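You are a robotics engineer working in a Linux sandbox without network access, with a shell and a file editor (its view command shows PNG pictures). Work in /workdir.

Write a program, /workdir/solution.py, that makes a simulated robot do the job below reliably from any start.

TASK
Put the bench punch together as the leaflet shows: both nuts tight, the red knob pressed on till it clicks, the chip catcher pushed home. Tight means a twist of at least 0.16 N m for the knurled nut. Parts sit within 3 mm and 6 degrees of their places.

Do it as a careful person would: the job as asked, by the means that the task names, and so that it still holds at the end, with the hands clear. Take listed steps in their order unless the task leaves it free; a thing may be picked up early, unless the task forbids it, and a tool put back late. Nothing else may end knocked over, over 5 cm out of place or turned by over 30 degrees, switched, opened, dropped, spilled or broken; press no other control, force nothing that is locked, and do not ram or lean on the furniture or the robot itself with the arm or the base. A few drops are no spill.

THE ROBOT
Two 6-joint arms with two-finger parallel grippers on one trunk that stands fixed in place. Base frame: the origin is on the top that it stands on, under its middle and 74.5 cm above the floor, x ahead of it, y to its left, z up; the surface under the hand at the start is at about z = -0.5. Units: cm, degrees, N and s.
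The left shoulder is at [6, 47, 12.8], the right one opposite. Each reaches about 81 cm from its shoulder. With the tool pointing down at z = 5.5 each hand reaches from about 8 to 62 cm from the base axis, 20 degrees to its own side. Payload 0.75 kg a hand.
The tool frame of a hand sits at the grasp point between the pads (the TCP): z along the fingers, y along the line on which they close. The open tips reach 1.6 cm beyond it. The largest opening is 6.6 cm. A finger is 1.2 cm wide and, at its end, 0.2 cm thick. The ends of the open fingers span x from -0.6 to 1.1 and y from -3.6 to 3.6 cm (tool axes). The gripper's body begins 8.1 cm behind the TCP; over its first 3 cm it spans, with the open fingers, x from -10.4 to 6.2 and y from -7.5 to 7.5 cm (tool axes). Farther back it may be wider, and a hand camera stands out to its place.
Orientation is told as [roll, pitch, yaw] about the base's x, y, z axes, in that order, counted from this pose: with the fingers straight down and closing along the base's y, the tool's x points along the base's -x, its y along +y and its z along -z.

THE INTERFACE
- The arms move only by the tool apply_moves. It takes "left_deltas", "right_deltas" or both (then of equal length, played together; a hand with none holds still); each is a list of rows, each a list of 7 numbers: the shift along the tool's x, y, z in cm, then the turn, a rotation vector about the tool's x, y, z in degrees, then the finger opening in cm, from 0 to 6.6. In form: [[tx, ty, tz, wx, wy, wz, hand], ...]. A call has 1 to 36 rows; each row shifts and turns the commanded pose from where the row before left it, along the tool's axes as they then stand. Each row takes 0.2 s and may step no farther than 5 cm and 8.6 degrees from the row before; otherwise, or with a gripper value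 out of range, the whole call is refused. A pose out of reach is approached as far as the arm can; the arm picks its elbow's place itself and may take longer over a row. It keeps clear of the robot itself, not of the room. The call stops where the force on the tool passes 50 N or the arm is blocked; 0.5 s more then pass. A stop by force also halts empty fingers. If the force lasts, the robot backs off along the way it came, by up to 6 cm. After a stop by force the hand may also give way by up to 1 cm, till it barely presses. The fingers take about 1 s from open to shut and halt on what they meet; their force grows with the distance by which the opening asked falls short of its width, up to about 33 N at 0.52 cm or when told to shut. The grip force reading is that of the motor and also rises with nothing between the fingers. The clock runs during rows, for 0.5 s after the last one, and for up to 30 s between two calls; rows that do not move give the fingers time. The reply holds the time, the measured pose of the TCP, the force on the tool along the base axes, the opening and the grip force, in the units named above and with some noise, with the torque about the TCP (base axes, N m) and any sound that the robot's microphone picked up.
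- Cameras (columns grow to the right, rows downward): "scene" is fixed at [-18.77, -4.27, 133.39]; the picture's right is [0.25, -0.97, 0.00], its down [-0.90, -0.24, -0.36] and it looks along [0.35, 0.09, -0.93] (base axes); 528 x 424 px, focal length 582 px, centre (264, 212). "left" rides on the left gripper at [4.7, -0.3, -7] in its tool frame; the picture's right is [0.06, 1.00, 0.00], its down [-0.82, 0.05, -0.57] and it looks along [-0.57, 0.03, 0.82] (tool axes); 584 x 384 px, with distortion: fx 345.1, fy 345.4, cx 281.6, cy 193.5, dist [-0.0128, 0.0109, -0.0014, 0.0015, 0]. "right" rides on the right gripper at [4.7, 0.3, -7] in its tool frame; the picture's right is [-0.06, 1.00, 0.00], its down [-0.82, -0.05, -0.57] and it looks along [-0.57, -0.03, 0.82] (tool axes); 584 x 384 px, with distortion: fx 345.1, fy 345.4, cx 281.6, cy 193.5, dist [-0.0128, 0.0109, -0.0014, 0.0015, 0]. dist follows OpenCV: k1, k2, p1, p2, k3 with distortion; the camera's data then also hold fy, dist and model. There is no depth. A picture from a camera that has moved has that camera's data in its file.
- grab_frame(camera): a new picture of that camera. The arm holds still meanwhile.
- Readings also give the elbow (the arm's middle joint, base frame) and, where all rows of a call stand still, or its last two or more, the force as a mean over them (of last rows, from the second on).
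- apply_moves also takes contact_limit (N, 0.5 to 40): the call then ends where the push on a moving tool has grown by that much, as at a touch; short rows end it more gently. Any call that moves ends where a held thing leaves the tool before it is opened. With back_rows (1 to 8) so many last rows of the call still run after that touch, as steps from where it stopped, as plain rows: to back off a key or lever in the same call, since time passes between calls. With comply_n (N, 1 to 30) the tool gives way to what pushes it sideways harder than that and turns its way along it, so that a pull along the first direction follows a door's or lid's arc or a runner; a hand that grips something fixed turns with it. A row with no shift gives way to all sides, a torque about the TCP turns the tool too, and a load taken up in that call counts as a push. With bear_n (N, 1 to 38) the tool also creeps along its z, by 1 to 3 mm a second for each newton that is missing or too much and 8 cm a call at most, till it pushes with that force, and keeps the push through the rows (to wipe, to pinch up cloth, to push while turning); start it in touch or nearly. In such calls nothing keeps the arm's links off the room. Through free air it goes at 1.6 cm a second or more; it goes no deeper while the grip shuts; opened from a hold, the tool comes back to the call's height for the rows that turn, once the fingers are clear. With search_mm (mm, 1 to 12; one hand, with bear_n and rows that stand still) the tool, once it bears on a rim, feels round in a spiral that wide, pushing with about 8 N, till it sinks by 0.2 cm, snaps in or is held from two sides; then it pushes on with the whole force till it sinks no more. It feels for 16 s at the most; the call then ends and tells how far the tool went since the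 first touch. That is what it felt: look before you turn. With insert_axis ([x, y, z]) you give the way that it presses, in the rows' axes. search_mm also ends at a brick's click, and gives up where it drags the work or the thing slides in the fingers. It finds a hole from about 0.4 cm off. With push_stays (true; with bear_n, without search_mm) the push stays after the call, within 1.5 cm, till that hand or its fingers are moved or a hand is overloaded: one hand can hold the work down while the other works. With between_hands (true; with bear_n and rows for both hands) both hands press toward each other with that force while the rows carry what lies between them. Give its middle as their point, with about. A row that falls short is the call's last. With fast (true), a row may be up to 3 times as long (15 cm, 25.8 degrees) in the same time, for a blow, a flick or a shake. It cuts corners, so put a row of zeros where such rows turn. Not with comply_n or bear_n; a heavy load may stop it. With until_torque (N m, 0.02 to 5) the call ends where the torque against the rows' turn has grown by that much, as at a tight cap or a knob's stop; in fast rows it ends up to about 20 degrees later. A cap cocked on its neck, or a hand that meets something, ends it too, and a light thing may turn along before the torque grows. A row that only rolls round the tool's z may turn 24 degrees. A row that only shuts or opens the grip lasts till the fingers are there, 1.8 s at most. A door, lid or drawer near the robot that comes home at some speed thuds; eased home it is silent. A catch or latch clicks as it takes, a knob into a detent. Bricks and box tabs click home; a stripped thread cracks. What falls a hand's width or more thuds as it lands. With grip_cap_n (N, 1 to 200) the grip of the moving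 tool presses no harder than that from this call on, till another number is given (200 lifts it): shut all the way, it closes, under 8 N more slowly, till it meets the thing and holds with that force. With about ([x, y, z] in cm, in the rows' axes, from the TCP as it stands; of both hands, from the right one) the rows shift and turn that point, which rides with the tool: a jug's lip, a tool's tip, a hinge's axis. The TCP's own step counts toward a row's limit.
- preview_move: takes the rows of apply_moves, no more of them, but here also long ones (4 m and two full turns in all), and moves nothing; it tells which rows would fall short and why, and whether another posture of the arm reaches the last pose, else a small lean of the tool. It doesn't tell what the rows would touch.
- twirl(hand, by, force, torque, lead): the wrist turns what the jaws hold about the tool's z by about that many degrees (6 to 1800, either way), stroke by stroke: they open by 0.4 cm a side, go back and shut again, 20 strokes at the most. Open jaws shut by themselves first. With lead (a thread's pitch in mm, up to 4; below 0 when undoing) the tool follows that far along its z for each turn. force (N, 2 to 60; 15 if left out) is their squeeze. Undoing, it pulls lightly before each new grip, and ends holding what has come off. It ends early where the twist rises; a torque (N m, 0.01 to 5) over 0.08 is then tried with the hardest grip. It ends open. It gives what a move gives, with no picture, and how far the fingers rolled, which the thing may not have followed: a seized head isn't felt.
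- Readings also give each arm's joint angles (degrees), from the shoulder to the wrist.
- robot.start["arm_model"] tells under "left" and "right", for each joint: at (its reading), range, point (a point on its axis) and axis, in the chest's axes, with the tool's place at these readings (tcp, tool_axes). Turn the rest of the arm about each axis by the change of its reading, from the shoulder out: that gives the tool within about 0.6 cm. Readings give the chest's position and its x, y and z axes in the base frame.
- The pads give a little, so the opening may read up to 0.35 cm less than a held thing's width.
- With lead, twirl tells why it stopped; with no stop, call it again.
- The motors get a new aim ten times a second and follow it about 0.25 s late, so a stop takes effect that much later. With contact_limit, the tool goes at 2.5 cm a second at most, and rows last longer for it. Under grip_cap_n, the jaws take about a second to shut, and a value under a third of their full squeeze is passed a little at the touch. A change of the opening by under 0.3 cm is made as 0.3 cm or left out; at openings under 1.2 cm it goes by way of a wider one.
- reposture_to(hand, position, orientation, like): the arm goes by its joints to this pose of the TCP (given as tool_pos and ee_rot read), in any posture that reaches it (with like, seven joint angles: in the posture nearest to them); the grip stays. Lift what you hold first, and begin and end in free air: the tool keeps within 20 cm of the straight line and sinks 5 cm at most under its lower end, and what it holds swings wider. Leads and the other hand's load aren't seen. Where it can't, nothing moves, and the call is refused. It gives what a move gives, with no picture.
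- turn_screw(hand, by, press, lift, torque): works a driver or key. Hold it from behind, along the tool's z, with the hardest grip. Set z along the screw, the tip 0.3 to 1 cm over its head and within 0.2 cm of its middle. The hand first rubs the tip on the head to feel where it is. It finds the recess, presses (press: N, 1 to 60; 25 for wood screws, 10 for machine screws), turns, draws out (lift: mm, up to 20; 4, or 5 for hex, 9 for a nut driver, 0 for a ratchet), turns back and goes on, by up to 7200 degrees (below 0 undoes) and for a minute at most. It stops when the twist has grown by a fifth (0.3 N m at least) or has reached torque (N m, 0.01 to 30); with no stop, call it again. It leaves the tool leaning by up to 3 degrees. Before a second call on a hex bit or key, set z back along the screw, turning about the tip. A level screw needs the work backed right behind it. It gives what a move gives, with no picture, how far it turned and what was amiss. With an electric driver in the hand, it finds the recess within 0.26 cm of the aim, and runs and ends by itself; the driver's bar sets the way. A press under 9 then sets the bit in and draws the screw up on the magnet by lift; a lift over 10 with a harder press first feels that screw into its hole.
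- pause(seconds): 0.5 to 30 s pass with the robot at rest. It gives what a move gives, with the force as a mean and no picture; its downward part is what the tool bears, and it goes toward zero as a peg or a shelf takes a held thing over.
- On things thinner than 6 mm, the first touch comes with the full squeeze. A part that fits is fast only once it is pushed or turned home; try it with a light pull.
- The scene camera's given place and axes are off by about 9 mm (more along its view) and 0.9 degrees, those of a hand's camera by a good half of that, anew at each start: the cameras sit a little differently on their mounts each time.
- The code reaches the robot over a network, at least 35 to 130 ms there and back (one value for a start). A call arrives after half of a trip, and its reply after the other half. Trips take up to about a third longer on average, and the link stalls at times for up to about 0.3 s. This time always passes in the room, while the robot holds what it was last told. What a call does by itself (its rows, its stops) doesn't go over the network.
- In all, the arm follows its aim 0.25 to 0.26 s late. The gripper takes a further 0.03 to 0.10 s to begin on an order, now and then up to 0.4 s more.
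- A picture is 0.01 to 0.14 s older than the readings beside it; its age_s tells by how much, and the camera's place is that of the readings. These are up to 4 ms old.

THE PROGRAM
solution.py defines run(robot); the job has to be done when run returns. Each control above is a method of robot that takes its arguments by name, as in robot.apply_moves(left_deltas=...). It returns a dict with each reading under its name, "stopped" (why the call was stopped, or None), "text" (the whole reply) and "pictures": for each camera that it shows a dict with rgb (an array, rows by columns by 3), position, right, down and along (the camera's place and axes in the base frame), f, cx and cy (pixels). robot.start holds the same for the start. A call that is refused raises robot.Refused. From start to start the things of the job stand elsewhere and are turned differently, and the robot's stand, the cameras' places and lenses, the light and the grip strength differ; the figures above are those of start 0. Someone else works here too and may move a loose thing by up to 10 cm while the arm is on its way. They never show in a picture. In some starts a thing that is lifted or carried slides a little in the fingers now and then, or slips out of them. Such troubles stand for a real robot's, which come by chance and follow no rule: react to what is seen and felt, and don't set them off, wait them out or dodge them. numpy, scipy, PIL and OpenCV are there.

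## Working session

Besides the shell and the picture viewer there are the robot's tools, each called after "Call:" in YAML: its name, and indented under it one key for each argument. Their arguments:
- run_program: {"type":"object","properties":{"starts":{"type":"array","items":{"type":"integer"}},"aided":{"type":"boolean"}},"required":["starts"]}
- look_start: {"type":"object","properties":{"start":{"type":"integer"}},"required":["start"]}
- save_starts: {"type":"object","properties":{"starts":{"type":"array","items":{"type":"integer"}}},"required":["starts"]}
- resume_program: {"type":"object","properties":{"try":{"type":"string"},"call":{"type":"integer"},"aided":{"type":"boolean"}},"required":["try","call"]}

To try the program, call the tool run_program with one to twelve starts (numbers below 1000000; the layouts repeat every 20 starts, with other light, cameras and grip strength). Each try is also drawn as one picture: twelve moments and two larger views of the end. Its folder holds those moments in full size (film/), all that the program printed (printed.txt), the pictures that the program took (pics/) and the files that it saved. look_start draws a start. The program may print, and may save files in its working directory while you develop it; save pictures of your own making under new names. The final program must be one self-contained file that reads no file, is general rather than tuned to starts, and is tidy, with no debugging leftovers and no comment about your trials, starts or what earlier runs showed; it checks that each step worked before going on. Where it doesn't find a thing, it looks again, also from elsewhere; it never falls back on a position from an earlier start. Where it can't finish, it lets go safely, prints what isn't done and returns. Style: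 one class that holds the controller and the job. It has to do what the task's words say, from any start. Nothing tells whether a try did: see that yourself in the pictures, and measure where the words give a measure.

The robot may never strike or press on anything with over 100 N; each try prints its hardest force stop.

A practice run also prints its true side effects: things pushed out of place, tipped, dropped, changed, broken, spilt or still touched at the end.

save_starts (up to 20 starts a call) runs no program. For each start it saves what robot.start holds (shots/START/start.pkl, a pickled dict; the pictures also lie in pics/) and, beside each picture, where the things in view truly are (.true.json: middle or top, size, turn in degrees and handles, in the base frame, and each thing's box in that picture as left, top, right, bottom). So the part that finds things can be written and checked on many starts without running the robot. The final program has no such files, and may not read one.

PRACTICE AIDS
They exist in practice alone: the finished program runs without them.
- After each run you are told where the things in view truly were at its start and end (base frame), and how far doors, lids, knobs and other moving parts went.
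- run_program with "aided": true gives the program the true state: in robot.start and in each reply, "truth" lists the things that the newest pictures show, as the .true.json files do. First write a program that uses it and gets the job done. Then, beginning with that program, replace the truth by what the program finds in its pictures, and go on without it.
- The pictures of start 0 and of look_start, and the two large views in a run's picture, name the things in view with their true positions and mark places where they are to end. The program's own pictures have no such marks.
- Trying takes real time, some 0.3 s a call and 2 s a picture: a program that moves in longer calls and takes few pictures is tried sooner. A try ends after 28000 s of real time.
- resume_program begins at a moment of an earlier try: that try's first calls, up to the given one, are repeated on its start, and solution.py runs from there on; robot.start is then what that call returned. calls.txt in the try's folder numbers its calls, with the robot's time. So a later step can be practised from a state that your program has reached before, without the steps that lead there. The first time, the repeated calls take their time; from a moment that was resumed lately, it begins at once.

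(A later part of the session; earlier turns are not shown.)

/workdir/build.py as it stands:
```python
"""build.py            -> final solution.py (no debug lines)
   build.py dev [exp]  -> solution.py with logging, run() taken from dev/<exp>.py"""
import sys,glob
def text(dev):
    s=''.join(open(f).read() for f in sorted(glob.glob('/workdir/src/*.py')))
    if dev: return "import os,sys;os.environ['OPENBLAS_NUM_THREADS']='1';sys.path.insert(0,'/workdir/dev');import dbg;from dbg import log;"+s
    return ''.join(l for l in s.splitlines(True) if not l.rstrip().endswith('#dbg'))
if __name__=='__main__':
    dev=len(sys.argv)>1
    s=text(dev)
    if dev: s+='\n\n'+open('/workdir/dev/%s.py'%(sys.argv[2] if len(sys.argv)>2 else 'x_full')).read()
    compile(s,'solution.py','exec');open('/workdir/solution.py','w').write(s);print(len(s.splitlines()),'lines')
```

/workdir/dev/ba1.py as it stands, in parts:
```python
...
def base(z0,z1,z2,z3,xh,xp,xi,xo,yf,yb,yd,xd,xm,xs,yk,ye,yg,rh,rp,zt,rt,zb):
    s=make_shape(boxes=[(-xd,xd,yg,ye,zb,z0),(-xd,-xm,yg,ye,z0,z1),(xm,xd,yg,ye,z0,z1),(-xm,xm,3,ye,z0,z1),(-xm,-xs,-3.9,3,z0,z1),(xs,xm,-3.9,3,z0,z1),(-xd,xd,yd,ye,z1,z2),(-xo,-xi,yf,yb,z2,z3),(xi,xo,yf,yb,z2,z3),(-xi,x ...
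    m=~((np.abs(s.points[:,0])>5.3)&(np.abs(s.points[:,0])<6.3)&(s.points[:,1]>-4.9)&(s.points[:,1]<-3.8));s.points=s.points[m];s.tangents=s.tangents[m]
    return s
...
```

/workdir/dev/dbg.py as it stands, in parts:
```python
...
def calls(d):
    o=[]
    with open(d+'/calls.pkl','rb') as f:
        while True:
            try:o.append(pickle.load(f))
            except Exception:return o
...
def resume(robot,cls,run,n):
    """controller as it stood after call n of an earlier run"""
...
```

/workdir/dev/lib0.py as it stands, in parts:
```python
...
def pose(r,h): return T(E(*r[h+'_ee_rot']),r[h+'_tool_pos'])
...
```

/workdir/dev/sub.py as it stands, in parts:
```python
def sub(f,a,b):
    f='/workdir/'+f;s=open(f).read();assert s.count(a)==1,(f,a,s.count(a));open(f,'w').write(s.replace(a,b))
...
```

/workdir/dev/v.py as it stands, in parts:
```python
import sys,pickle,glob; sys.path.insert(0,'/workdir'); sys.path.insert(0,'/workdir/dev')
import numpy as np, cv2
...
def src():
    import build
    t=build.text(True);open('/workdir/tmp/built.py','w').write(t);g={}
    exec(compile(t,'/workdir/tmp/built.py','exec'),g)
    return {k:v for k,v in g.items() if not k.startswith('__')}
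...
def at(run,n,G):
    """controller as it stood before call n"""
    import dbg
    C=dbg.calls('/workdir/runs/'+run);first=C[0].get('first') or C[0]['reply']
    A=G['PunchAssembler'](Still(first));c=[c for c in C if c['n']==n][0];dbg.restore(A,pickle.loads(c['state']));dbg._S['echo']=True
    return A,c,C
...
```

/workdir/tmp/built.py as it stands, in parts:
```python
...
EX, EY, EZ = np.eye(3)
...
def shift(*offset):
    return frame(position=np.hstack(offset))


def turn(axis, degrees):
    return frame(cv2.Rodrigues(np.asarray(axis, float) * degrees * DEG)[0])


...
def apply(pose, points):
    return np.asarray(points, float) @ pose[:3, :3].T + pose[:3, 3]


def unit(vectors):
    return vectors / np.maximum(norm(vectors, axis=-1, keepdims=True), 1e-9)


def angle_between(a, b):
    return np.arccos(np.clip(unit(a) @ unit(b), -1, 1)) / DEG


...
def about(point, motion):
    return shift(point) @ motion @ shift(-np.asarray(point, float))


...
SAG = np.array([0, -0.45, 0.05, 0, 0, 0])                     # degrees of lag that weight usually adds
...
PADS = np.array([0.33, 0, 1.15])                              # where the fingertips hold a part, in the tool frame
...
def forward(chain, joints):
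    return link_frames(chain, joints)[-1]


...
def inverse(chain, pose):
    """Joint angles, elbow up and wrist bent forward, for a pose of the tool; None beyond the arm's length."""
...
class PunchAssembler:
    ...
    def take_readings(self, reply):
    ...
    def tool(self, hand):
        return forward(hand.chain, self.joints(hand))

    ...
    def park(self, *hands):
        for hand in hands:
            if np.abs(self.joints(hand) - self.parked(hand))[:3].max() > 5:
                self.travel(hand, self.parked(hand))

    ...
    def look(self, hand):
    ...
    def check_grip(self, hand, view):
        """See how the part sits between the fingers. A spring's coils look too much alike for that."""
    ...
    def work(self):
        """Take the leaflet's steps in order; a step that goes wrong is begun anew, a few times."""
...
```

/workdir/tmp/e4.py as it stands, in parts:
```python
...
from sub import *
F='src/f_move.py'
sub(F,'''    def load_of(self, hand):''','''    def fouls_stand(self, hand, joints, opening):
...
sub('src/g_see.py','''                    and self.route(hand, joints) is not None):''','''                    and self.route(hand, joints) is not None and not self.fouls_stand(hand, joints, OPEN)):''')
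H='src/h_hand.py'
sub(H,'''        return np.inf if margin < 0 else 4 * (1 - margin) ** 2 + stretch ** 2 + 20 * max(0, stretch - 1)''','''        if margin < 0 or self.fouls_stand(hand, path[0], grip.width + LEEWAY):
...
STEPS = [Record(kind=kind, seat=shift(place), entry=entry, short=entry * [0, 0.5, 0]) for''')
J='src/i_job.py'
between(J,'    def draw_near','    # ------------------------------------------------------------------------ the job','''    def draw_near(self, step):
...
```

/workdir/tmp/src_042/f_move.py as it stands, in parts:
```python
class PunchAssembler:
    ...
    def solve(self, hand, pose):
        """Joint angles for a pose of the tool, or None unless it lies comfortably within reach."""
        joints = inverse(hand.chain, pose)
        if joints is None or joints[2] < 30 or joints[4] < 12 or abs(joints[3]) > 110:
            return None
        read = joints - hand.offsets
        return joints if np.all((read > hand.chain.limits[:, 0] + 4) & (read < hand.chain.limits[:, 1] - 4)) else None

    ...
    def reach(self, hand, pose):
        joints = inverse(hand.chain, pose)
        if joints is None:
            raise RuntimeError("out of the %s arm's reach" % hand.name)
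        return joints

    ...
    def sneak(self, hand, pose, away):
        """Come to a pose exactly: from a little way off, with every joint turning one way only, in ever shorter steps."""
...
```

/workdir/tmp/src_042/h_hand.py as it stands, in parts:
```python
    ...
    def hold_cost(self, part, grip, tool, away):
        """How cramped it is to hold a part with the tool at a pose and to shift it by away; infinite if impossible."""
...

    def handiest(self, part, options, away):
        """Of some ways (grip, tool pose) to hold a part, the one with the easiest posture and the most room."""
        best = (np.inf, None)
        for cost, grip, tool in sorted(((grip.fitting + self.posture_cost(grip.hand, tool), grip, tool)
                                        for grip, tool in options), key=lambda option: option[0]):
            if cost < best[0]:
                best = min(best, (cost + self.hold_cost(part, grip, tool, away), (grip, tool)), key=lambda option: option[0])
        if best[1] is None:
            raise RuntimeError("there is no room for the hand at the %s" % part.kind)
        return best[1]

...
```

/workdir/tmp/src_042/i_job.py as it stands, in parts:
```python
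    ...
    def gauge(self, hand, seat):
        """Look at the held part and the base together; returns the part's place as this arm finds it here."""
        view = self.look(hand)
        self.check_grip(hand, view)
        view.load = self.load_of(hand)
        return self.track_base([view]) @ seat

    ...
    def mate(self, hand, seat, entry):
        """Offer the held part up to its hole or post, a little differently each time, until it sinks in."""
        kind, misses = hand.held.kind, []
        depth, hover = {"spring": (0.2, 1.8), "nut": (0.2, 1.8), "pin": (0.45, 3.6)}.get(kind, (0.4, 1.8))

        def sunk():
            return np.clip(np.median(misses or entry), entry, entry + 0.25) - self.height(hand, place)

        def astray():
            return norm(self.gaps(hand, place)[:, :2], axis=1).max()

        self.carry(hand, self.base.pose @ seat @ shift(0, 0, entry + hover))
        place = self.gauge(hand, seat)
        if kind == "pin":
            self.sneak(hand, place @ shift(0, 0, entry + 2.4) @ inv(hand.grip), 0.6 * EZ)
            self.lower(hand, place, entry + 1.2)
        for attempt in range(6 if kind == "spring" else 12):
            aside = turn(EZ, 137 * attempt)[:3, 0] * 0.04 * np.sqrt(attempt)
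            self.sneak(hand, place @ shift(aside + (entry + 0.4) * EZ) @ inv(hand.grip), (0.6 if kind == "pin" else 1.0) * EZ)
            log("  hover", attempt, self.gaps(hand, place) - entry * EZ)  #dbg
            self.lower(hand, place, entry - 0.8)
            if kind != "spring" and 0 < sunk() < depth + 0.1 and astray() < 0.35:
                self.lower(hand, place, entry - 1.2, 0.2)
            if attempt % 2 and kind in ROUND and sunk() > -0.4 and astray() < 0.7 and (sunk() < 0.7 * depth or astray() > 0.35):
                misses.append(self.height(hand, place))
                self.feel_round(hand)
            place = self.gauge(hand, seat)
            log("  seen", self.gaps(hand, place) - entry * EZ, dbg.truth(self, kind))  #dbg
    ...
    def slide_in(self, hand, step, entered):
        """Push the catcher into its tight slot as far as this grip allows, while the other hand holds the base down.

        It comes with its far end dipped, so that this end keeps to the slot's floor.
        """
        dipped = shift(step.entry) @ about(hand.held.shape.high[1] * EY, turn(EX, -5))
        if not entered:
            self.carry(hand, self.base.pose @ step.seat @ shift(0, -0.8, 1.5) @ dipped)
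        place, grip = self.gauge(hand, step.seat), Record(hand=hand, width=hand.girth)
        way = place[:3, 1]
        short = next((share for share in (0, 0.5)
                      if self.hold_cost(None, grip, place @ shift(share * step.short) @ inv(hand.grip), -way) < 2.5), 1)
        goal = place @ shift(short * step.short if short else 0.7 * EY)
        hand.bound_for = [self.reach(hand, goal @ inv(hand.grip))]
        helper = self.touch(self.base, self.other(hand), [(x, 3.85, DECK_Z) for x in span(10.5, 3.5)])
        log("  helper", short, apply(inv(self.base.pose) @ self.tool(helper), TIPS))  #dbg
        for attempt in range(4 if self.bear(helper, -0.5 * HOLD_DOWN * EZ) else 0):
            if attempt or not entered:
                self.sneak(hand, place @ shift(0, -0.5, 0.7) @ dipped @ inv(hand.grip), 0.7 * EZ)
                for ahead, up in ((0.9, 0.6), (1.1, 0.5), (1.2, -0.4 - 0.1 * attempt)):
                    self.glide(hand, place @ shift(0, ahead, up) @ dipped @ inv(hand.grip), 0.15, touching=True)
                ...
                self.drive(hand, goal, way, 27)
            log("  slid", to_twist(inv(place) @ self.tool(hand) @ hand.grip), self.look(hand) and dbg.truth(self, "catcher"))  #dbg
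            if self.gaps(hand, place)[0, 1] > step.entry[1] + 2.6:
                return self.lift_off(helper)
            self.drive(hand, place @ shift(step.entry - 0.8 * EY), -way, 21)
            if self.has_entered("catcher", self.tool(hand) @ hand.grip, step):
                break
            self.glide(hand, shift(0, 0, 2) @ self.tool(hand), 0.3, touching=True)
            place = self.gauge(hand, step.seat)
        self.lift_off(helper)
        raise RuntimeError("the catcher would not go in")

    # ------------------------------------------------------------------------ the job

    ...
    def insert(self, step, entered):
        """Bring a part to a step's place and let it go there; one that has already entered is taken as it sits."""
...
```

```bash
cd /workdir && cat > tmp/e.py <<'EOF'
import sys;sys.path.insert(0,'/workdir/dev')
from sub import *
sub('src/f_move.py','''        joints = inverse(hand.chain, pose)
        if joints is None:
            raise RuntimeError("out of the %s arm's reach" % hand.name)
        return joints
''','''        """Joint angles for a pose of the tool, which leans outward about its fingertips if the arm is too short."""
        side = unit(np.cross(pose[:3, 3] - hand.chain.shoulder, EZ))
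        for lean in np.arange(0, 25, 0.5):
            joints = inverse(hand.chain, about(apply(pose, PADS), turn(side, lean)) @ pose)
            if joints is not None and joints[2] > 22:
                return joints
        raise RuntimeError("a place is out of the %s arm's reach" % hand.name)
''')
sub('src/i_job.py','''        kind, misses = hand.held.kind, []
''','''        kind, misses, taken = hand.held.kind, [], hand.grip
''')
sub('src/i_job.py','''            self.sneak(hand, place @ shift(aside + (entry + 0.4) * EZ) @ inv(hand.grip), (0.6 if kind == "pin" else 1.0) * EZ)
''','''            tool = place @ shift(aside + (entry + 0.4) * EZ) @ inv(hand.grip)
            if attempt and angle_between(taken[:3, 2], hand.grip[:3, 2]) > 8 and self.cramp(hand, tool, EZ) > 4:
                raise RuntimeError("the %s has turned too far in the fingers" % kind)
            self.sneak(hand, tool, (0.6 if kind == "pin" else 1.0) * EZ)
''')
sub('src/i_job.py','''        place, grip = self.gauge(hand, step.seat), Record(hand=hand, width=hand.girth)
        way = place[:3, 1]
        short = next((share for share in (0, 0.5)
                      if self.hold_cost(None, grip, place @ shift(share * step.short) @ inv(hand.grip), -way) < 2.5), 1)
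''','''        place = self.gauge(hand, step.seat)
        way = place[:3, 1]
        short = next((share for share in (0, 0.5)
                      if self.cramp(hand, place @ shift(share * step.short) @ inv(hand.grip), -way) < 2.5), 1)
''')
sub('src/h_hand.py','''    def handiest(self''','''    def cramp(self, hand, tool, away):
        return self.hold_cost(hand.held, Record(hand=hand, width=hand.girth), tool, away)

    def handiest(self''')
EOF
python3 tmp/e.py && python3 build.py dev && cat > tmp/t.py <<'EOF'
import sys,json,glob;sys.path.insert(0,'/workdir/dev')
import v,numpy as np,dbg
G=v.src();globals().update(G)
A,c,C=v.at('043_start110',120,G)
h=A.hands[1]
T=forward(h.chain,[57.285,57.764,32.923,-7.785,110.319,-17.436])
for z in (0,1,2,3,4,8):
    q=A.reach(h,shift(0,0,z)@T);print(z,q,apply(forward(h.chain,q),PADS))
for d in sorted(glob.glob('runs/039_*')+glob.glob('runs/040_*')):
    print(d,min(min(c['reply'][s+'_joint angles'][3] for s in('left','right')) for c in dbg.calls(d) if 'left_joint angles' in c['reply']))
EOF
python3 tmp/t.py
```

```text
1941 lines
0 [ 57.285  57.764  32.923  -7.785 110.319 -17.436] [35.721 -5.84   3.993]
1 [ 57.285  57.79   30.962  -7.888 112.236 -17.719] [35.721 -5.84   4.993]
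2 [ 57.285  58.028  28.586  -8.015 114.354 -18.041] [35.721 -5.84   5.993]
3 [ 57.285  58.579  25.591  -8.18  116.773 -18.423] [35.721 -5.84   6.993]
4 [ 57.293  58.229  24.226  -8.293 117.977 -18.613] [35.721 -5.84   7.993]
8 [ 57.353  54.638  22.672  -8.593 119.613 -18.858] [35.721 -5.84  11.993]
runs/039_start52 30.8
runs/039_start53 31.5
runs/039_start54 35.1
runs/039_start55 28.5
runs/039_start56 33.4
runs/039_start57 30.3
runs/039_start58 33.8
runs/039_start59 31.6
runs/040_start61 35.8
runs/040_start62 36.0
runs/040_start63 29.5
runs/040_start69 34.0
runs/040_start71 32.7
runs/040_start78 41.7
```

```bash
cd /workdir && cat > dev/x_rec.py <<'EOF'
import traceback
class Stop(BaseException): pass
def run(robot):
    now=robot.start
    A=dbg.resume(robot,PunchAssembler,'043_start110',166);A.home=A.base.pose;A.take_readings(now)
    for h in A.hands: h.aim,h.sag,h.play=h.read+SAG,SAG,0*SAG
    h=A.hands[1];h.grip=about(PADS,turn(EY,-24))@h.grip
    log('tilt',angle_between((A.tool(h)@h.grip)[:3,2],EZ));A.check_grip(h,A.look(h));log('tilt',angle_between((A.tool(h)@h.grip)[:3,2],EZ))
    old=A.do_step;first=[1]
    def do_step(step):
        if first: first.pop();raise RuntimeError('test')
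        if step.number>=2: raise Stop
        old(step)
    A.do_step=do_step
    try: A.work()
    except Stop: A.park(*A.hands)
    except Exception: log(traceback.format_exc());print('EXC')
EOF
python3 build.py dev x_rec
```

```text
1953 lines
```

Call:
resume_program:
  try: "042_start110"
  call: 132
  aided: true

```text
start 110: the program ran to its end; ended at 415 s after 46 calls; force stops 0; side effects: none; picture: runs/044_start110/film.png
truly, at the start (base frame, cm): bench punch base middle [31.6, -4.4, 5.7], turned -15.0 degrees; chip catcher middle [21.1, 31.7, 1.4], turned -85.0 degrees; guide block middle [48.1, 31.4, 1.3], turned 64.0 degrees; press bar middle [36.2, 24.7, 2.6], turned -88.0 degrees; die bush middle [29.2, -17.0, 0.7], turned -172.0 degrees; punch spring middle [43.8, -19.9, 1.7], turned -142.0 degrees; die bush middle [38.1, -29.0, 1.4], turned 14.0 degrees; cutter pin middle [45.3, -35.1, 2.9], turned 152.0 degrees; knurled nut middle [26.7, -31.6, 1.2], turned -88.0 degrees; palm knob middle [24.2, 14.7, 1.9], turned 3.0 degrees; punch parts board middle [35.6, -27.8, 1.5], turned -88.0 degrees; punch bar board middle [34.0, 24.6, 0.6], turned -88.0 degrees; punch leaflet middle [61.1, -4.1, 13.0], turned -89.0 degrees
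truly, at the end (base frame, cm): bench punch base middle [31.6, -4.4, 5.7], turned -15.0 degrees; chip catcher middle [21.1, 31.7, 1.4], turned -85.0 degrees; guide block middle [48.1, 31.4, 1.3], turned 64.0 degrees; press bar middle [36.2, 24.7, 2.6], turned -88.0 degrees; die bush middle [27.8, -3.3, 3.2], turned 127.0 degrees; punch spring middle [43.8, -19.9, 1.7], turned -142.0 degrees; cutter pin middle [23.8, -23.9, 2.9], turned 132.0 degrees; die bush middle [35.4, -5.4, 3.2], turned -113.0 degrees; punch spring middle [20.0, -29.8, 0.5], turned -88.0 degrees; cutter pin middle [45.3, -35.1, 2.9], turned 152.0 degrees; knurled nut middle [21.4, -34.6, 0.7], turned -33.0 degrees; knurled nut middle [26.7, -31.6, 1.2], turned -88.0 degrees; palm knob middle [24.2, 14.7, 1.9], turned 3.0 degrees; punch parts board middle [35.6, -27.8, 1.5], turned -88.0 degrees; punch bar board middle [34.0, 24.6, 0.6], turned -88.0 degrees
```

```bash
cd /workdir && cut -c1-200 runs/044_start110/log.txt | head -40; python3 build.py dev
```

```text
 166   296    1 tilt 51.67
 167   296    1   in hand bush 0.74 51.51 False [0.44 -0.00 -0.63 -0.12 27.57 -0.10]
 167   296    1 tilt 24.10
 167   296    1 TROUBLE 1 test
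 169   299    1   >> preview_move None every row is in reach
 170   299    1   >> preview_move None every row is in reach
 171   299    1   >> preview_move None every row is in reach
 173   306    1   in hand bush 0.98 63.74 False [0.06 -0.01 0.41 -0.15 12.76 -0.06]
 180   323    3   base 0.88 917.30 True [0.05 0.09 0.00 0.03 0.09 -0.03]
 185   341    4 inspect bush 2 bush 0.79 14.05 tilt 89.92 [14.64 22.61 0.70] [-0.42 -0.18 -0.01]
 186   349    7 plan bush 3.73 r49:3.3 r40:1.7 [35.95 -6.35]
 189   361    7   before grip 0.89 94.21 [0.01 -0.08 0.01 0.00 0.01 0.00]
 193   368    7     sneak 3 [-0.19 -0.06 0.06] [0.09 -0.18 -0.09 -0.09 0.35 -0.00]
 194   369    7   gripped bush 1.95 2.18
 196   372    7   in hand bush 0.95 65.81 True [-0.08 0.01 0.07 0.07 -0.84 0.03]
 199   383    7   in hand bush 0.97 63.00 True [-0.04 -0.00 0.12 0.26 5.94 0.10]
 199   383    8   base 0.71 272.75 True [-0.04 -0.07 0.05 0.25 0.11 0.16]
 203   390    8     sneak 3 [-0.02 -0.07 0.03] [0.05 -0.22 0.28 -0.15 0.30 -0.24]
 203   390    8   hover 0 [0.00 -0.07 0.43]
 204   394    8   down 0.00 [-0.03 0.12 0.13]
 205   394    8   in hand bush 1.00 64.00 True [-0.03 -0.00 0.05 0.05 1.26 0.02]
 205   394    8   base 0.74 214.14 True [0.03 0.03 0.01 0.10 -0.15 -0.06]
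 205   394    8   seen [-0.06 0.13 -0.71] TRUE [-3.95 0.09 3.50]t0 y127 [3.93 0.00 3.70]t5 y-113 base [-0.46 -0.04 0.08]
 211   408    9   base 0.68 641.90 True [0.07 0.02 -0.01 -0.37 -0.08 0.05]
 211   408    9   trace 12:0.1 12:0.1 12:0.1 12:0.1 12:0.1
 211   408    9 confirm bush 0.96 12.32 0.10 [-0.09 0.02 0.00 0.24 -0.29 -0.00] TRUE [-3.95 0.10 3.50]t0 y127 [3.93 -0.00 3.50]t0 y-113 base [-0.54 -0.04 0.08]
 211   408    9 DONE 1 bush
1941 lines
```

Call:
run_program:
  starts: [68,70,81,82,84,85,89,92,95,97]
  aided: true

```text
start 68: the program ran to its end; ended at 2094 s after 1058 calls; force stops 1, the hardest at 63 N; side effects: none; picture: runs/045_start68/film.png
truly, at the start (base frame, cm): bench punch base middle [22.8, -3.9, 5.3], turned 36.0 degrees; chip catcher middle [19.4, 30.6, 1.0], turned -149.0 degrees; guide block middle [39.8, 30.2, 1.8], turned -107.0 degrees; press bar middle [30.3, 23.1, 2.2], turned -97.0 degrees; die bush middle [16.0, -24.1, 1.0], turned -97.0 degrees; punch spring middle [25.7, -24.9, 1.3], turned -97.0 degrees; cutter pin middle [24.3, -21.1, 2.5], turned 31.0 degrees; die bush middle [19.8, -35.3, 1.0], turned -160.0 degrees; punch spring middle [27.6, -29.3, 1.3], turned -79.0 degrees; cutter pin middle [29.9, -39.5, 1.7], turned -8.0 degrees; knurled nut middle [12.1, -20.0, 0.8], turned -46.0 degrees; knurled nut middle [8.9, -31.3, 0.8], turned 24.0 degrees; palm knob middle [17.1, 14.3, 1.5], turned 58.0 degrees; punch leaflet middle [49.5, -6.6, 12.6], turned -97.0 degrees; punch parts board middle [21.8, -28.0, 1.1], turned -97.0 degrees; punch bar board middle [28.1, 23.3, 0.2], turned -97.0 degrees
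truly, at the end (base frame, cm): bench punch base middle [23.7, -5.5, 5.3], turned 43.0 degrees; chip catcher middle [25.3, -7.1, 0.9], turned 43.0 degrees; guide block middle [23.8, -5.5, 4.8], turned 43.0 degrees; press bar middle [23.7, -5.4, 9.8], turned -137.0 degrees; die bush middle [20.7, -8.2, 2.8], turned -10.0 degrees; punch spring middle [20.9, -8.1, 6.5], turned -114.0 degrees; cutter pin middle [20.8, -8.2, 6.4], turned 45.0 degrees; die bush middle [26.6, -2.8, 2.8], turned -69.0 degrees; punch spring middle [26.7, -2.7, 6.5], turned 3.0 degrees; cutter pin middle [26.6, -2.7, 6.4], turned 7.0 degrees; knurled nut middle [16.3, -12.5, 10.8], turned -20.0 degrees; knurled nut middle [31.1, 1.5, 10.8], turned 157.0 degrees; palm knob middle [23.7, -5.4, 11.4], turned 57.0 degrees; punch parts board middle [21.8, -28.0, 1.1], turned -97.0 degrees; punch bar board middle [28.1, 23.3, 0.2], turned -97.0 degrees
The bench punch is together.

start 70: the program ran to its end; ended at 1854 s after 890 calls; force stops 0; side effects: none; picture: runs/045_start70/film.png
truly, at the start (base frame, cm): bench punch base middle [31.6, -4.4, 5.7], turned -15.0 degrees; chip catcher middle [21.1, 31.7, 1.4], turned -85.0 degrees; guide block middle [48.1, 31.4, 1.3], turned 64.0 degrees; press bar middle [36.2, 24.7, 2.6], turned -88.0 degrees; die bush middle [28.9, -16.9, 0.7], turned 6.0 degrees; punch spring middle [43.8, -19.9, 1.7], turned -142.0 degrees; cutter pin middle [23.8, -23.9, 2.9], turned 132.0 degrees; die bush middle [38.1, -29.0, 1.4], turned 14.0 degrees; punch spring middle [20.2, -29.8, 0.5], turned -88.0 degrees; cutter pin middle [45.3, -35.1, 2.9], turned 152.0 degrees; knurled nut middle [21.5, -34.8, 0.8], turned -33.0 degrees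; knurled nut middle [26.7, -31.6, 1.2], turned -88.0 degrees; palm knob middle [24.2, 14.7, 1.9], turned 3.0 degrees; punch parts board middle [35.6, -27.8, 1.5], turned -88.0 degrees; punch bar board middle [34.0, 24.6, 0.6], turned -88.0 degrees; punch leaflet middle [61.1, -4.1, 13.0], turned -89.0 degrees
truly, at the end (base frame, cm): bench punch base middle [31.6, -4.4, 5.7], turned -15.0 degrees; chip catcher middle [31.1, -6.6, 1.3], turned -15.0 degrees; guide block middle [31.6, -4.4, 5.2], turned 165.0 degrees; press bar middle [31.6, -4.5, 10.3], turned -15.0 degrees; die bush middle [27.7, -3.3, 3.2], turned 66.0 degrees; punch spring middle [27.7, -3.4, 6.9], turned -141.0 degrees; cutter pin middle [27.7, -3.4, 6.9], turned 146.0 degrees; die bush middle [35.5, -5.4, 3.2], turned 29.0 degrees; punch spring middle [35.5, -5.4, 6.9], turned 45.0 degrees; cutter pin middle [35.4, -5.4, 6.9], turned -165.0 degrees; knurled nut middle [41.5, -7.0, 11.2], turned -95.0 degrees; knurled nut middle [21.8, -1.8, 11.2], turned -39.0 degrees; palm knob middle [31.6, -4.5, 11.8], turned -11.0 degrees; punch parts board middle [35.6, -27.8, 1.5], turned -88.0 degrees; punch bar board middle [33.9, 24.6, 0.6], turned -88.0 degrees
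The bench punch is together.

start 81: the program ran to its end; ended at 1803 s after 884 calls; force stops 0; side effects: none; picture: runs/045_start81/film.png
truly, at the start (base frame, cm): bench punch base middle [26.3, 1.4, 5.0], turned -33.0 degrees; chip catcher middle [22.2, 42.1, 0.7], turned -142.0 degrees; guide block middle [46.1, 35.6, 1.2], turned -82.0 degrees; press bar middle [36.8, 33.5, 1.9], turned -93.0 degrees; die bush middle [26.1, -10.4, -0.1], turned -27.0 degrees; punch spring middle [30.5, -17.1, 1.0], turned 34.0 degrees; cutter pin middle [39.1, -15.9, 2.2], turned 150.0 degrees; die bush middle [39.0, -24.7, 0.7], turned -88.0 degrees; punch spring middle [14.2, -14.5, -0.2], turned -95.0 degrees; cutter pin middle [28.9, -30.1, 2.2], turned -131.0 degrees; knurled nut middle [17.6, -20.0, 0.5], turned 89.0 degrees; knurled nut middle [21.1, -29.9, 0.5], turned -54.0 degrees; palm knob middle [27.6, 24.2, 1.2], turned -58.0 degrees; punch parts board middle [29.3, -22.9, 0.8], turned -95.0 degrees; punch leaflet middle [57.5, -0.3, 12.3], turned -92.0 degrees; punch bar board middle [32.4, 29.5, -0.1], turned -95.0 degrees
truly, at the end (base frame, cm): bench punch base middle [26.1, 1.1, 5.0], turned -34.0 degrees; chip catcher middle [24.8, -0.8, 0.6], turned -34.0 degrees; guide block middle [26.1, 1.2, 4.5], turned -34.0 degrees; press bar middle [26.2, 1.1, 9.6], turned -34.0 degrees; knurled nut middle [17.6, 6.8, 10.5], turned -146.0 degrees; knurled nut middle [34.6, -4.6, 10.5], turned -40.0 degrees; palm knob middle [26.2, 1.1, 11.1], turned -77.0 degrees; punch bar board middle [32.4, 29.5, -0.1], turned -95.0 degrees; punch parts board middle [29.3, -23.0, 0.8], turned -95.0 degrees
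The bench punch is together.

start 82: the program ran to its end; ended at 1786 s after 1166 calls; force stops 0; side effects: none; picture: runs/045_start82/film.png
truly, at the start (base frame, cm): bench punch base middle [28.4, 2.4, 5.8], turned -77.0 degrees; chip catcher middle [25.2, 33.8, 1.5], turned 97.0 degrees; guide block middle [43.2, 41.3, 2.3], turned -89.0 degrees; press bar middle [32.6, 34.7, 2.3], turned -83.0 degrees; die bush middle [41.1, -15.3, 1.5], turned 71.0 degrees; punch spring middle [21.2, -14.4, 1.8], turned -4.0 degrees; cutter pin middle [20.6, -17.6, 3.0], turned 96.0 degrees; die bush middle [36.6, -11.7, 0.8], turned 0.0 degrees; punch spring middle [24.5, -25.6, 1.8], turned -54.0 degrees; cutter pin middle [38.0, -22.8, 3.0], turned 158.0 degrees; knurled nut middle [26.5, -12.9, 1.0], turned 59.0 degrees; knurled nut middle [17.8, -28.9, 0.9], turned -32.0 degrees; palm knob middle [25.8, 24.4, 2.0], turned 176.0 degrees; punch parts board middle [32.5, -22.5, 1.6], turned -94.0 degrees; punch bar board middle [34.1, 31.5, 0.7], turned -83.0 degrees; punch leaflet middle [60.3, 1.2, 13.1], turned -91.0 degrees
truly, at the end (base frame, cm): bench punch base middle [28.2, 2.4, 5.8], turned -77.0 degrees; chip catcher middle [26.0, 1.9, 1.5], turned -77.0 degrees; guide block middle [28.3, 2.5, 5.3], turned 103.0 degrees; press bar middle [28.3, 2.5, 10.4], turned -77.0 degrees; knurled nut middle [25.9, 12.4, 11.3], turned 100.0 degrees; knurled nut middle [30.5, -7.5, 11.3], turned -146.0 degrees; palm knob middle [28.3, 2.5, 11.9], turned 160.0 degrees; punch bar board middle [34.1, 31.5, 0.7], turned -83.0 degrees; punch parts board middle [32.5, -22.5, 1.6], turned -94.0 degrees
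The bench punch is together.

start 84: the program ran to its end; ended at 1599 s after 768 calls; force stops 0; side effects: none; picture: runs/045_start84/film.png
truly, at the start (base frame, cm): bench punch base middle [26.2, -4.3, 5.6], turned 159.0 degrees; chip catcher middle [19.9, 27.2, 1.3], turned -78.0 degrees; guide block middle [46.1, 26.7, 1.9], turned -122.0 degrees; press bar middle [33.8, 18.7, 2.5], turned -92.0 degrees; die bush middle [18.0, -24.4, 1.3], turned 108.0 degrees; punch spring middle [23.1, -34.9, 1.6], turned -49.0 degrees; cutter pin middle [35.6, -24.5, 2.8], turned 120.0 degrees; die bush middle [31.0, -40.3, 1.3], turned 169.0 degrees; punch spring middle [36.2, -32.7, 1.6], turned 0.0 degrees; cutter pin middle [27.8, -33.3, 2.8], turned -122.0 degrees; knurled nut middle [21.7, -39.6, 1.1], turned -86.0 degrees; knurled nut middle [28.5, -23.3, 0.7], turned 161.0 degrees; palm knob middle [23.1, 13.6, 1.8], turned -137.0 degrees; punch bar board middle [31.6, 18.8, 0.5], turned -92.0 degrees; punch parts board middle [29.8, -32.6, 1.4], turned -92.0 degrees; punch leaflet middle [55.8, -9.2, 12.9], turned -92.0 degrees
truly, at the end (base frame, cm): bench punch base middle [26.1, -4.5, 5.6], turned 159.0 degrees; chip catcher middle [27.0, -2.3, 1.2], turned 160.0 degrees; guide block middle [26.1, -4.4, 5.1], turned 159.0 degrees; press bar middle [26.2, -4.6, 10.2], turned -21.0 degrees; die bush middle [29.9, -5.9, 3.1], turned 117.0 degrees; punch spring middle [22.3, -3.0, 6.8], turned -7.0 degrees; punch spring middle [29.8, -5.9, 6.8], turned 55.0 degrees; knurled nut middle [16.6, -0.8, 11.1], turned -30.0 degrees; knurled nut middle [35.7, -8.1, 11.1], turned -57.0 degrees; palm knob middle [26.2, -4.6, 11.7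], turned -126.0 degrees; punch parts board middle [29.8, -32.6, 1.4], turned -92.0 degrees; punch bar board middle [31.6, 18.8, 0.5], turned -92.0 degrees
The bench punch is together.

start 85: the program ran to its end; ended at 1760 s after 833 calls; force stops 0; side effects: none; picture: runs/045_start85/film.png
truly, at the start (base frame, cm): bench punch base middle [23.1, -2.7, 5.7], turned -176.0 degrees; chip catcher middle [20.6, 33.3, 1.5], turned 6.0 degrees; guide block middle [40.3, 21.2, 2.5], turned -99.0 degrees; press bar middle [32.8, 22.4, 2.6], turned -99.0 degrees; die bush middle [10.7, -19.8, 0.6], turned -72.0 degrees; punch spring middle [25.9, -35.6, 1.8], turned -62.0 degrees; cutter pin middle [23.3, -22.4, 2.9], turned 121.0 degrees; die bush middle [29.8, -22.4, 1.4], turned 117.0 degrees; punch spring middle [17.8, -26.4, 1.8], turned -116.0 degrees; cutter pin middle [36.5, -32.7, 2.9], turned -95.0 degrees; knurled nut middle [18.9, -31.1, 1.3], turned -35.0 degrees; knurled nut middle [35.6, -19.2, 1.0], turned 172.0 degrees; palm knob middle [18.8, 14.9, 1.9], turned -29.0 degrees; punch bar board middle [30.7, 22.7, 0.7], turned -99.0 degrees; punch parts board middle [27.3, -28.4, 1.6], turned -95.0 degrees; punch leaflet middle [54.7, -7.2, 13.0], turned -94.0 degrees
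truly, at the end (base frame, cm): bench punch base middle [23.2, -2.9, 5.7], turned -177.0 degrees; chip catcher middle [23.1, -0.6, 1.3], turned -177.0 degrees; guide block middle [23.2, -2.8, 5.3], turned 3.0 degrees; press bar middle [23.1, -2.9, 10.3], turned 3.0 degrees; die bush middle [19.2, -3.0, 3.2], turned -155.0 degrees; punch spring middle [19.2, -2.9, 6.9], turned 15.0 degrees; cutter pin middle [27.2, -2.6, 6.9], turned 123.0 degrees; die bush middle [27.1, -2.7, 3.2], turned 162.0 degrees; punch spring middle [27.2, -2.7, 6.9], turned -113.0 degrees; cutter pin middle [19.2, -2.9, 6.9], turned -48.0 degrees; knurled nut middle [33.4, -2.4, 11.2], turned -25.0 degrees; knurled nut middle [13.0, -3.3, 11.2], turned 101.0 degrees; palm knob middle [23.1, -2.9, 11.8], turned -26.0 degrees; punch parts board middle [27.3, -28.4, 1.6], turned -95.0 degrees; punch bar board middle [30.7, 22.7, 0.7], turned -99.0 degrees
The bench punch is together.

start 89: the program ran to its end; ended at 1851 s after 864 calls; force stops 0; side effects: none; picture: runs/045_start89/film.png
truly, at the start (base frame, cm): bench punch base middle [33.1, -1.0, 5.0], turned -180.0 degrees; chip catcher middle [23.9, 27.3, 0.8], turned 91.0 degrees; guide block middle [42.0, 26.5, 1.8], turned -88.0 degrees; press bar middle [34.4, 26.2, 1.9], turned -88.0 degrees; die bush middle [25.0, -34.7, 0.7], turned -153.0 degrees; punch spring middle [29.7, -15.8, -0.1], turned -180.0 degrees; cutter pin middle [29.5, -22.8, 2.2], turned -9.0 degrees; die bush middle [35.0, -19.3, 0.7], turned 87.0 degrees; punch spring middle [38.0, -26.2, 1.1], turned 137.0 degrees; cutter pin middle [40.2, -8.3, -0.2], turned -6.0 degrees; knurled nut middle [20.1, -21.8, 0.1], turned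 -28.0 degrees; knurled nut middle [21.5, -28.0, 0.6], turned 82.0 degrees; palm knob middle [21.4, 13.9, 1.2], turned -8.0 degrees; punch parts board middle [34.5, -26.3, 0.9], turned -88.0 degrees; punch bar board middle [32.2, 26.1, 0.0], turned -88.0 degrees; punch leaflet middle [59.2, -2.6, 12.3], turned -86.0 degrees
truly, at the end (base frame, cm): bench punch base middle [31.7, -2.6, 5.0], turned 163.0 degrees; chip catcher middle [32.3, -0.4, 0.7], turned 163.0 degrees; guide block middle [31.8, -2.6, 4.6], turned 163.0 degrees; press bar middle [31.8, -2.7, 9.6], turned -17.0 degrees; die bush middle [28.0, -1.4, 2.5], turned -110.0 degrees; punch spring middle [35.7, -3.8, 6.3], turned 27.0 degrees; cutter pin middle [35.6, -3.7, 6.2], turned -10.0 degrees; die bush middle [35.5, -3.7, 2.5], turned 115.0 degrees; punch spring middle [27.9, -1.4, 6.3], turned 164.0 degrees; cutter pin middle [28.0, -1.5, 6.2], turned -66.0 degrees; knurled nut middle [41.5, -5.5, 10.5], turned 173.0 degrees; knurled nut middle [21.9, 0.3, 10.5], turned 115.0 degrees; palm knob middle [31.8, -2.7, 11.1], turned 7.0 degrees; punch parts board middle [34.6, -26.1, 0.9], turned -88.0 degrees; punch bar board middle [32.2, 26.1, 0.0], turned -88.0 degrees
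The bench punch is together.

start 92: the program ran to its end; ended at 1694 s after 798 calls; force stops 0; side effects: none; picture: runs/045_start92/film.png
truly, at the start (base frame, cm): bench punch base middle [28.9, -7.0, 5.4], turned -137.0 degrees; chip catcher middle [27.7, 23.5, 1.1], turned -2.0 degrees; guide block middle [43.7, 23.1, 2.1], turned -96.0 degrees; press bar middle [36.9, 21.5, 2.3], turned -95.0 degrees; die bush middle [25.9, -21.9, 1.1], turned -161.0 degrees; punch spring middle [27.0, -30.2, 1.4], turned -167.0 degrees; cutter pin middle [33.5, -23.7, 2.6], turned -98.0 degrees; die bush middle [31.0, -38.1, 1.1], turned -33.0 degrees; punch spring middle [19.8, -30.1, 1.4], turned 120.0 degrees; cutter pin middle [19.6, -21.8, 2.6], turned 31.0 degrees; knurled nut middle [23.0, -36.8, 0.9], turned -104.0 degrees; knurled nut middle [18.7, -35.2, 0.9], turned -4.0 degrees; palm knob middle [26.5, 38.0, 1.1], turned 154.0 degrees; punch parts board middle [30.4, -30.4, 1.2], turned -96.0 degrees; punch bar board middle [34.7, 21.7, 0.3], turned -95.0 degrees; punch leaflet middle [58.1, -16.0, 12.7], turned -98.0 degrees
truly, at the end (base frame, cm): bench punch base middle [28.5, -6.3, 5.4], turned -131.0 degrees; chip catcher middle [26.7, -4.9, 1.0], turned -131.0 degrees; guide block middle [28.4, -6.4, 4.9], turned 49.0 degrees; press bar middle [28.5, -6.4, 9.9], turned 49.0 degrees; die bush middle [31.1, -3.4, 2.9], turned -79.0 degrees; punch spring middle [31.1, -3.4, 6.6], turned -161.0 degrees; punch spring middle [25.7, -9.4, 6.6], turned 139.0 degrees; knurled nut middle [21.8, -14.0, 10.9], turned -68.0 degrees; knurled nut middle [35.2, 1.4, 10.9], turned 95.0 degrees; palm knob middle [28.5, -6.4, 11.5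], turned -5.0 degrees; punch parts board middle [30.4, -30.4, 1.2], turned -96.0 degrees; punch bar board middle [34.7, 21.7, 0.3], turned -95.0 degrees
The bench punch is together.

start 95: the program ran to its end; ended at 1949 s after 915 calls; force stops 0; side effects: none; picture: runs/045_start95/film.png
truly, at the start (base frame, cm): bench punch base middle [28.5, 3.1, 5.3], turned 178.0 degrees; chip catcher middle [23.9, 34.1, 1.1], turned -25.0 degrees; guide block middle [42.0, 29.5, 2.1], turned -90.0 degrees; press bar middle [34.4, 29.5, 2.2], turned -90.0 degrees; die bush middle [37.4, -14.9, 1.0], turned 87.0 degrees; punch spring middle [22.9, -20.6, 1.4], turned -83.0 degrees; cutter pin middle [37.6, -20.8, 2.5], turned -39.0 degrees; die bush middle [18.9, -20.8, 1.0], turned 23.0 degrees; punch spring middle [34.2, -29.3, 1.4], turned 6.0 degrees; cutter pin middle [39.4, -26.5, 2.5], turned 22.0 degrees; knurled nut middle [29.6, -13.9, 0.5], turned 15.0 degrees; knurled nut middle [18.1, -27.1, 0.4], turned -30.0 degrees; palm knob middle [25.2, 14.5, 1.1], turned -13.0 degrees; punch bar board middle [32.2, 29.5, 0.3], turned -90.0 degrees; punch parts board middle [32.3, -23.0, 1.2], turned -90.0 degrees; punch leaflet middle [57.2, 1.5, 12.6], turned -90.0 degrees
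truly, at the end (base frame, cm): bench punch base middle [28.3, 3.5, 5.3], turned 178.0 degrees; chip catcher middle [28.4, 5.8, 0.9], turned 178.0 degrees; guide block middle [28.3, 3.6, 4.9], turned -2.0 degrees; press bar middle [28.3, 3.6, 9.9], turned -2.0 degrees; die bush middle [32.3, 3.3, 2.8], turned 126.0 degrees; punch spring middle [32.4, 3.4, 6.5], turned -68.0 degrees; cutter pin middle [32.3, 3.5, 6.5], turned -1.0 degrees; die bush middle [24.3, 3.6, 2.8], turned 55.0 degrees; punch spring middle [24.2, 3.8, 6.5], turned 51.0 degrees; cutter pin middle [24.3, 3.8, 6.5], turned 70.0 degrees; knurled nut middle [18.1, 3.9, 10.8], turned -173.0 degrees; knurled nut middle [38.5, 3.2, 10.8], turned 177.0 degrees; palm knob middle [28.3, 3.6, 11.4], turned -15.0 degrees; punch bar board middle [32.2, 29.5, 0.3], turned -90.0 degrees; punch parts board middle [32.3, -23.0, 1.2], turned -90.0 degrees
The bench punch is together.

start 97: the program ran to its end; ended at 1862 s after 889 calls; force stops 0; side effects: none; picture: runs/045_start97/film.png
truly, at the start (base frame, cm): bench punch base middle [26.0, -9.0, 5.2], turned -8.0 degrees; chip catcher middle [24.9, 33.6, 1.0], turned -7.0 degrees; guide block middle [45.7, 25.4, 2.0], turned -94.0 degrees; press bar middle [38.1, 25.9, 2.1], turned -94.0 degrees; die bush middle [26.4, -22.1, 1.0], turned -166.0 degrees; punch spring middle [34.5, -23.8, 1.3], turned -96.0 degrees; cutter pin middle [37.7, -34.8, 2.4], turned 127.0 degrees; die bush middle [35.4, -20.3, 0.9], turned 128.0 degrees; punch spring middle [29.2, -18.5, 1.3], turned -39.0 degrees; cutter pin middle [38.7, -27.8, 2.4], turned -150.0 degrees; knurled nut middle [32.1, -34.8, 0.8], turned 147.0 degrees;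 knurled nut middle [16.2, -20.7, 0.5], turned 84.0 degrees; palm knob middle [31.0, 17.8, 1.4], turned 8.0 degrees; punch parts board middle [30.7, -27.0, 1.1], turned -96.0 degrees; punch leaflet middle [58.8, -7.9, 12.5], turned -96.0 degrees; punch bar board middle [35.9, 26.1, 0.2], turned -94.0 degrees
truly, at the end (base frame, cm): bench punch base middle [25.9, -10.2, 5.2], turned -3.0 degrees; chip catcher middle [25.8, -12.5, 0.8], turned -3.0 degrees; guide block middle [26.0, -10.1, 4.8], turned 177.0 degrees; press bar middle [26.0, -10.3, 9.8], turned 177.0 degrees; punch spring middle [30.0, -10.3, 6.5], turned -78.0 degrees; cutter pin middle [30.0, -10.4, 6.4], turned 166.0 degrees; die bush middle [30.0, -10.3, 2.7], turned 154.0 degrees; punch spring middle [22.0, -10.0, 6.5], turned -6.0 degrees; cutter pin middle [22.0, -10.0, 6.4], turned -108.0 degrees; knurled nut middle [36.1, -10.7, 10.7], turned 173.0 degrees; knurled nut middle [15.7, -9.7, 10.7], turned 147.0 degrees; palm knob middle [26.0, -10.3, 11.3], turned -25.0 degrees; punch parts board middle [30.7, -26.9, 1.1], turned -96.0 degrees; punch bar board middle [35.9, 26.1, 0.2], turned -94.0 degrees
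The bench punch is together.
```

```bash
cd /workdir; for d in runs/045_*; do echo == $d; grep -E "TROUBLE|>> apply_moves [^N]" $d/log.txt | grep -v "torque" | cut -c1-210; done
```

```text
== runs/045_start68
 625  1331  109 TROUBLE 9 the nut has slipped
 817  1680  156   >> apply_moves stopped in row 6 (right hand): the force on the tool passed its limit at 63 N (the readings are from after the stop); the commanded pose is now the measured one stops so far: 1,
 817  1682  156 TROUBLE 9 the right arm was stopped on its way
== runs/045_start70
 149   326   73   >> apply_moves stopped in row 3 (right hand): the force on the tool changed by as much as was asked; the commanded pose now lies on the row's line, as far along as the tool got stopped in row 
 165   355   74   >> apply_moves stopped in row 3 (right hand): it sank and bears again, or is held from two sides; the commanded pose is now the measured one the right tool went since the first touch: [-0.14, 
 313   659   90   >> apply_moves stopped in row 3 (right hand): it sank and bears again, or is held from two sides; the commanded pose is now the measured one the right tool went since the first touch: [0.01, 0
 388   826  100   >> apply_moves stopped in row 3 (right hand): it sank and bears again, or is held from two sides; the commanded pose is now the measured one the right tool went since the first touch: [-0.17, 
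== runs/045_start81
 158   341   63   >> apply_moves stopped in row 3 (right hand): it sank and bears again, or is held from two sides; the commanded pose is now the measured one the right tool went since the first touch: [-0.11, 
 233   524   73   >> apply_moves stopped in row 3 (right hand): the force on the tool changed by as much as was asked; the commanded pose now lies on the row's line, as far along as the tool got stopped in row 
 283   629   78   >> apply_moves stopped in row 2 (right hand): the force on the tool changed by as much as was asked; the commanded pose now lies on the row's line, as far along as the tool got stopped in row 
== runs/045_start82
  92   216   55   >> apply_moves stopped in row 2 (right hand): the force on the tool changed by as much as was asked; the commanded pose now lies on the row's line, as far along as the tool got stopped in row 
 256   590   80   >> apply_moves stopped in row 3 (right hand): the force on the tool changed by as much as was asked; the commanded pose now lies on the row's line, as far along as the tool got stopped in row 
== runs/045_start84
 159   347   76 TROUBLE 2 the guide does not sit right
 195   424   83   >> apply_moves stopped in row 3 (right hand): it sank and bears again, or is held from two sides; the commanded pose is now the measured one the right tool went since the first touch: [-0.23, 
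 686  1412  125   >> apply_moves stopped in row 3 (left hand): it sank and bears again, or is held from two sides; the commanded pose is now the measured one the left tool went since the first touch: [-0.28, -0
== runs/045_start85
 414   905  131   >> apply_moves stopped in row 3 (right hand): it sank and bears again, or is held from two sides; the commanded pose is now the measured one the right tool went since the first touch: [-0.01, 
== runs/045_start89
 235   536   78   >> apply_moves stopped in row 2 (right hand): the force on the tool changed by as much as was asked; the commanded pose now lies on the row's line, as far along as the tool got stopped in row 
 251   572   79   >> apply_moves stopped in row 2 (right hand): the force on the tool changed by as much as was asked; the commanded pose now lies on the row's line, as far along as the tool got stopped in row 
 266   597   80   >> apply_moves stopped in row 3 (right hand): it sank and bears again, or is held from two sides; the commanded pose is now the measured one the right tool went since the first touch: [-0.17, 
 304   707   85   >> apply_moves stopped in row 3 (right hand): the force on the tool changed by as much as was asked; the commanded pose now lies on the row's line, as far along as the tool got stopped in row 
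 443  1010  106 TROUBLE 8 the right hand met something
 786  1681  129   >> apply_moves stopped in row 3 (left hand): it sank and bears again, or is held from two sides; the commanded pose is now the measured one the left tool went since the first touch: [-0.49, 0.
== runs/045_start92
 718  1515  119 TROUBLE 11 the catcher is no longer where it was seen
== runs/045_start95
== runs/045_start97
 204   449   69 TROUBLE 2 the guide sticks
 279   618   80   >> apply_moves stopped in row 4 (right hand): the force on the tool changed by as much as was asked; the commanded pose now lies on the row's line, as far along as the tool got stopped in row 
 445   971  105   >> apply_moves stopped in row 3 (right hand): it sank and bears again, or is held from two sides; the commanded pose is now the measured one the right tool went since the first touch: [0.29, -
```

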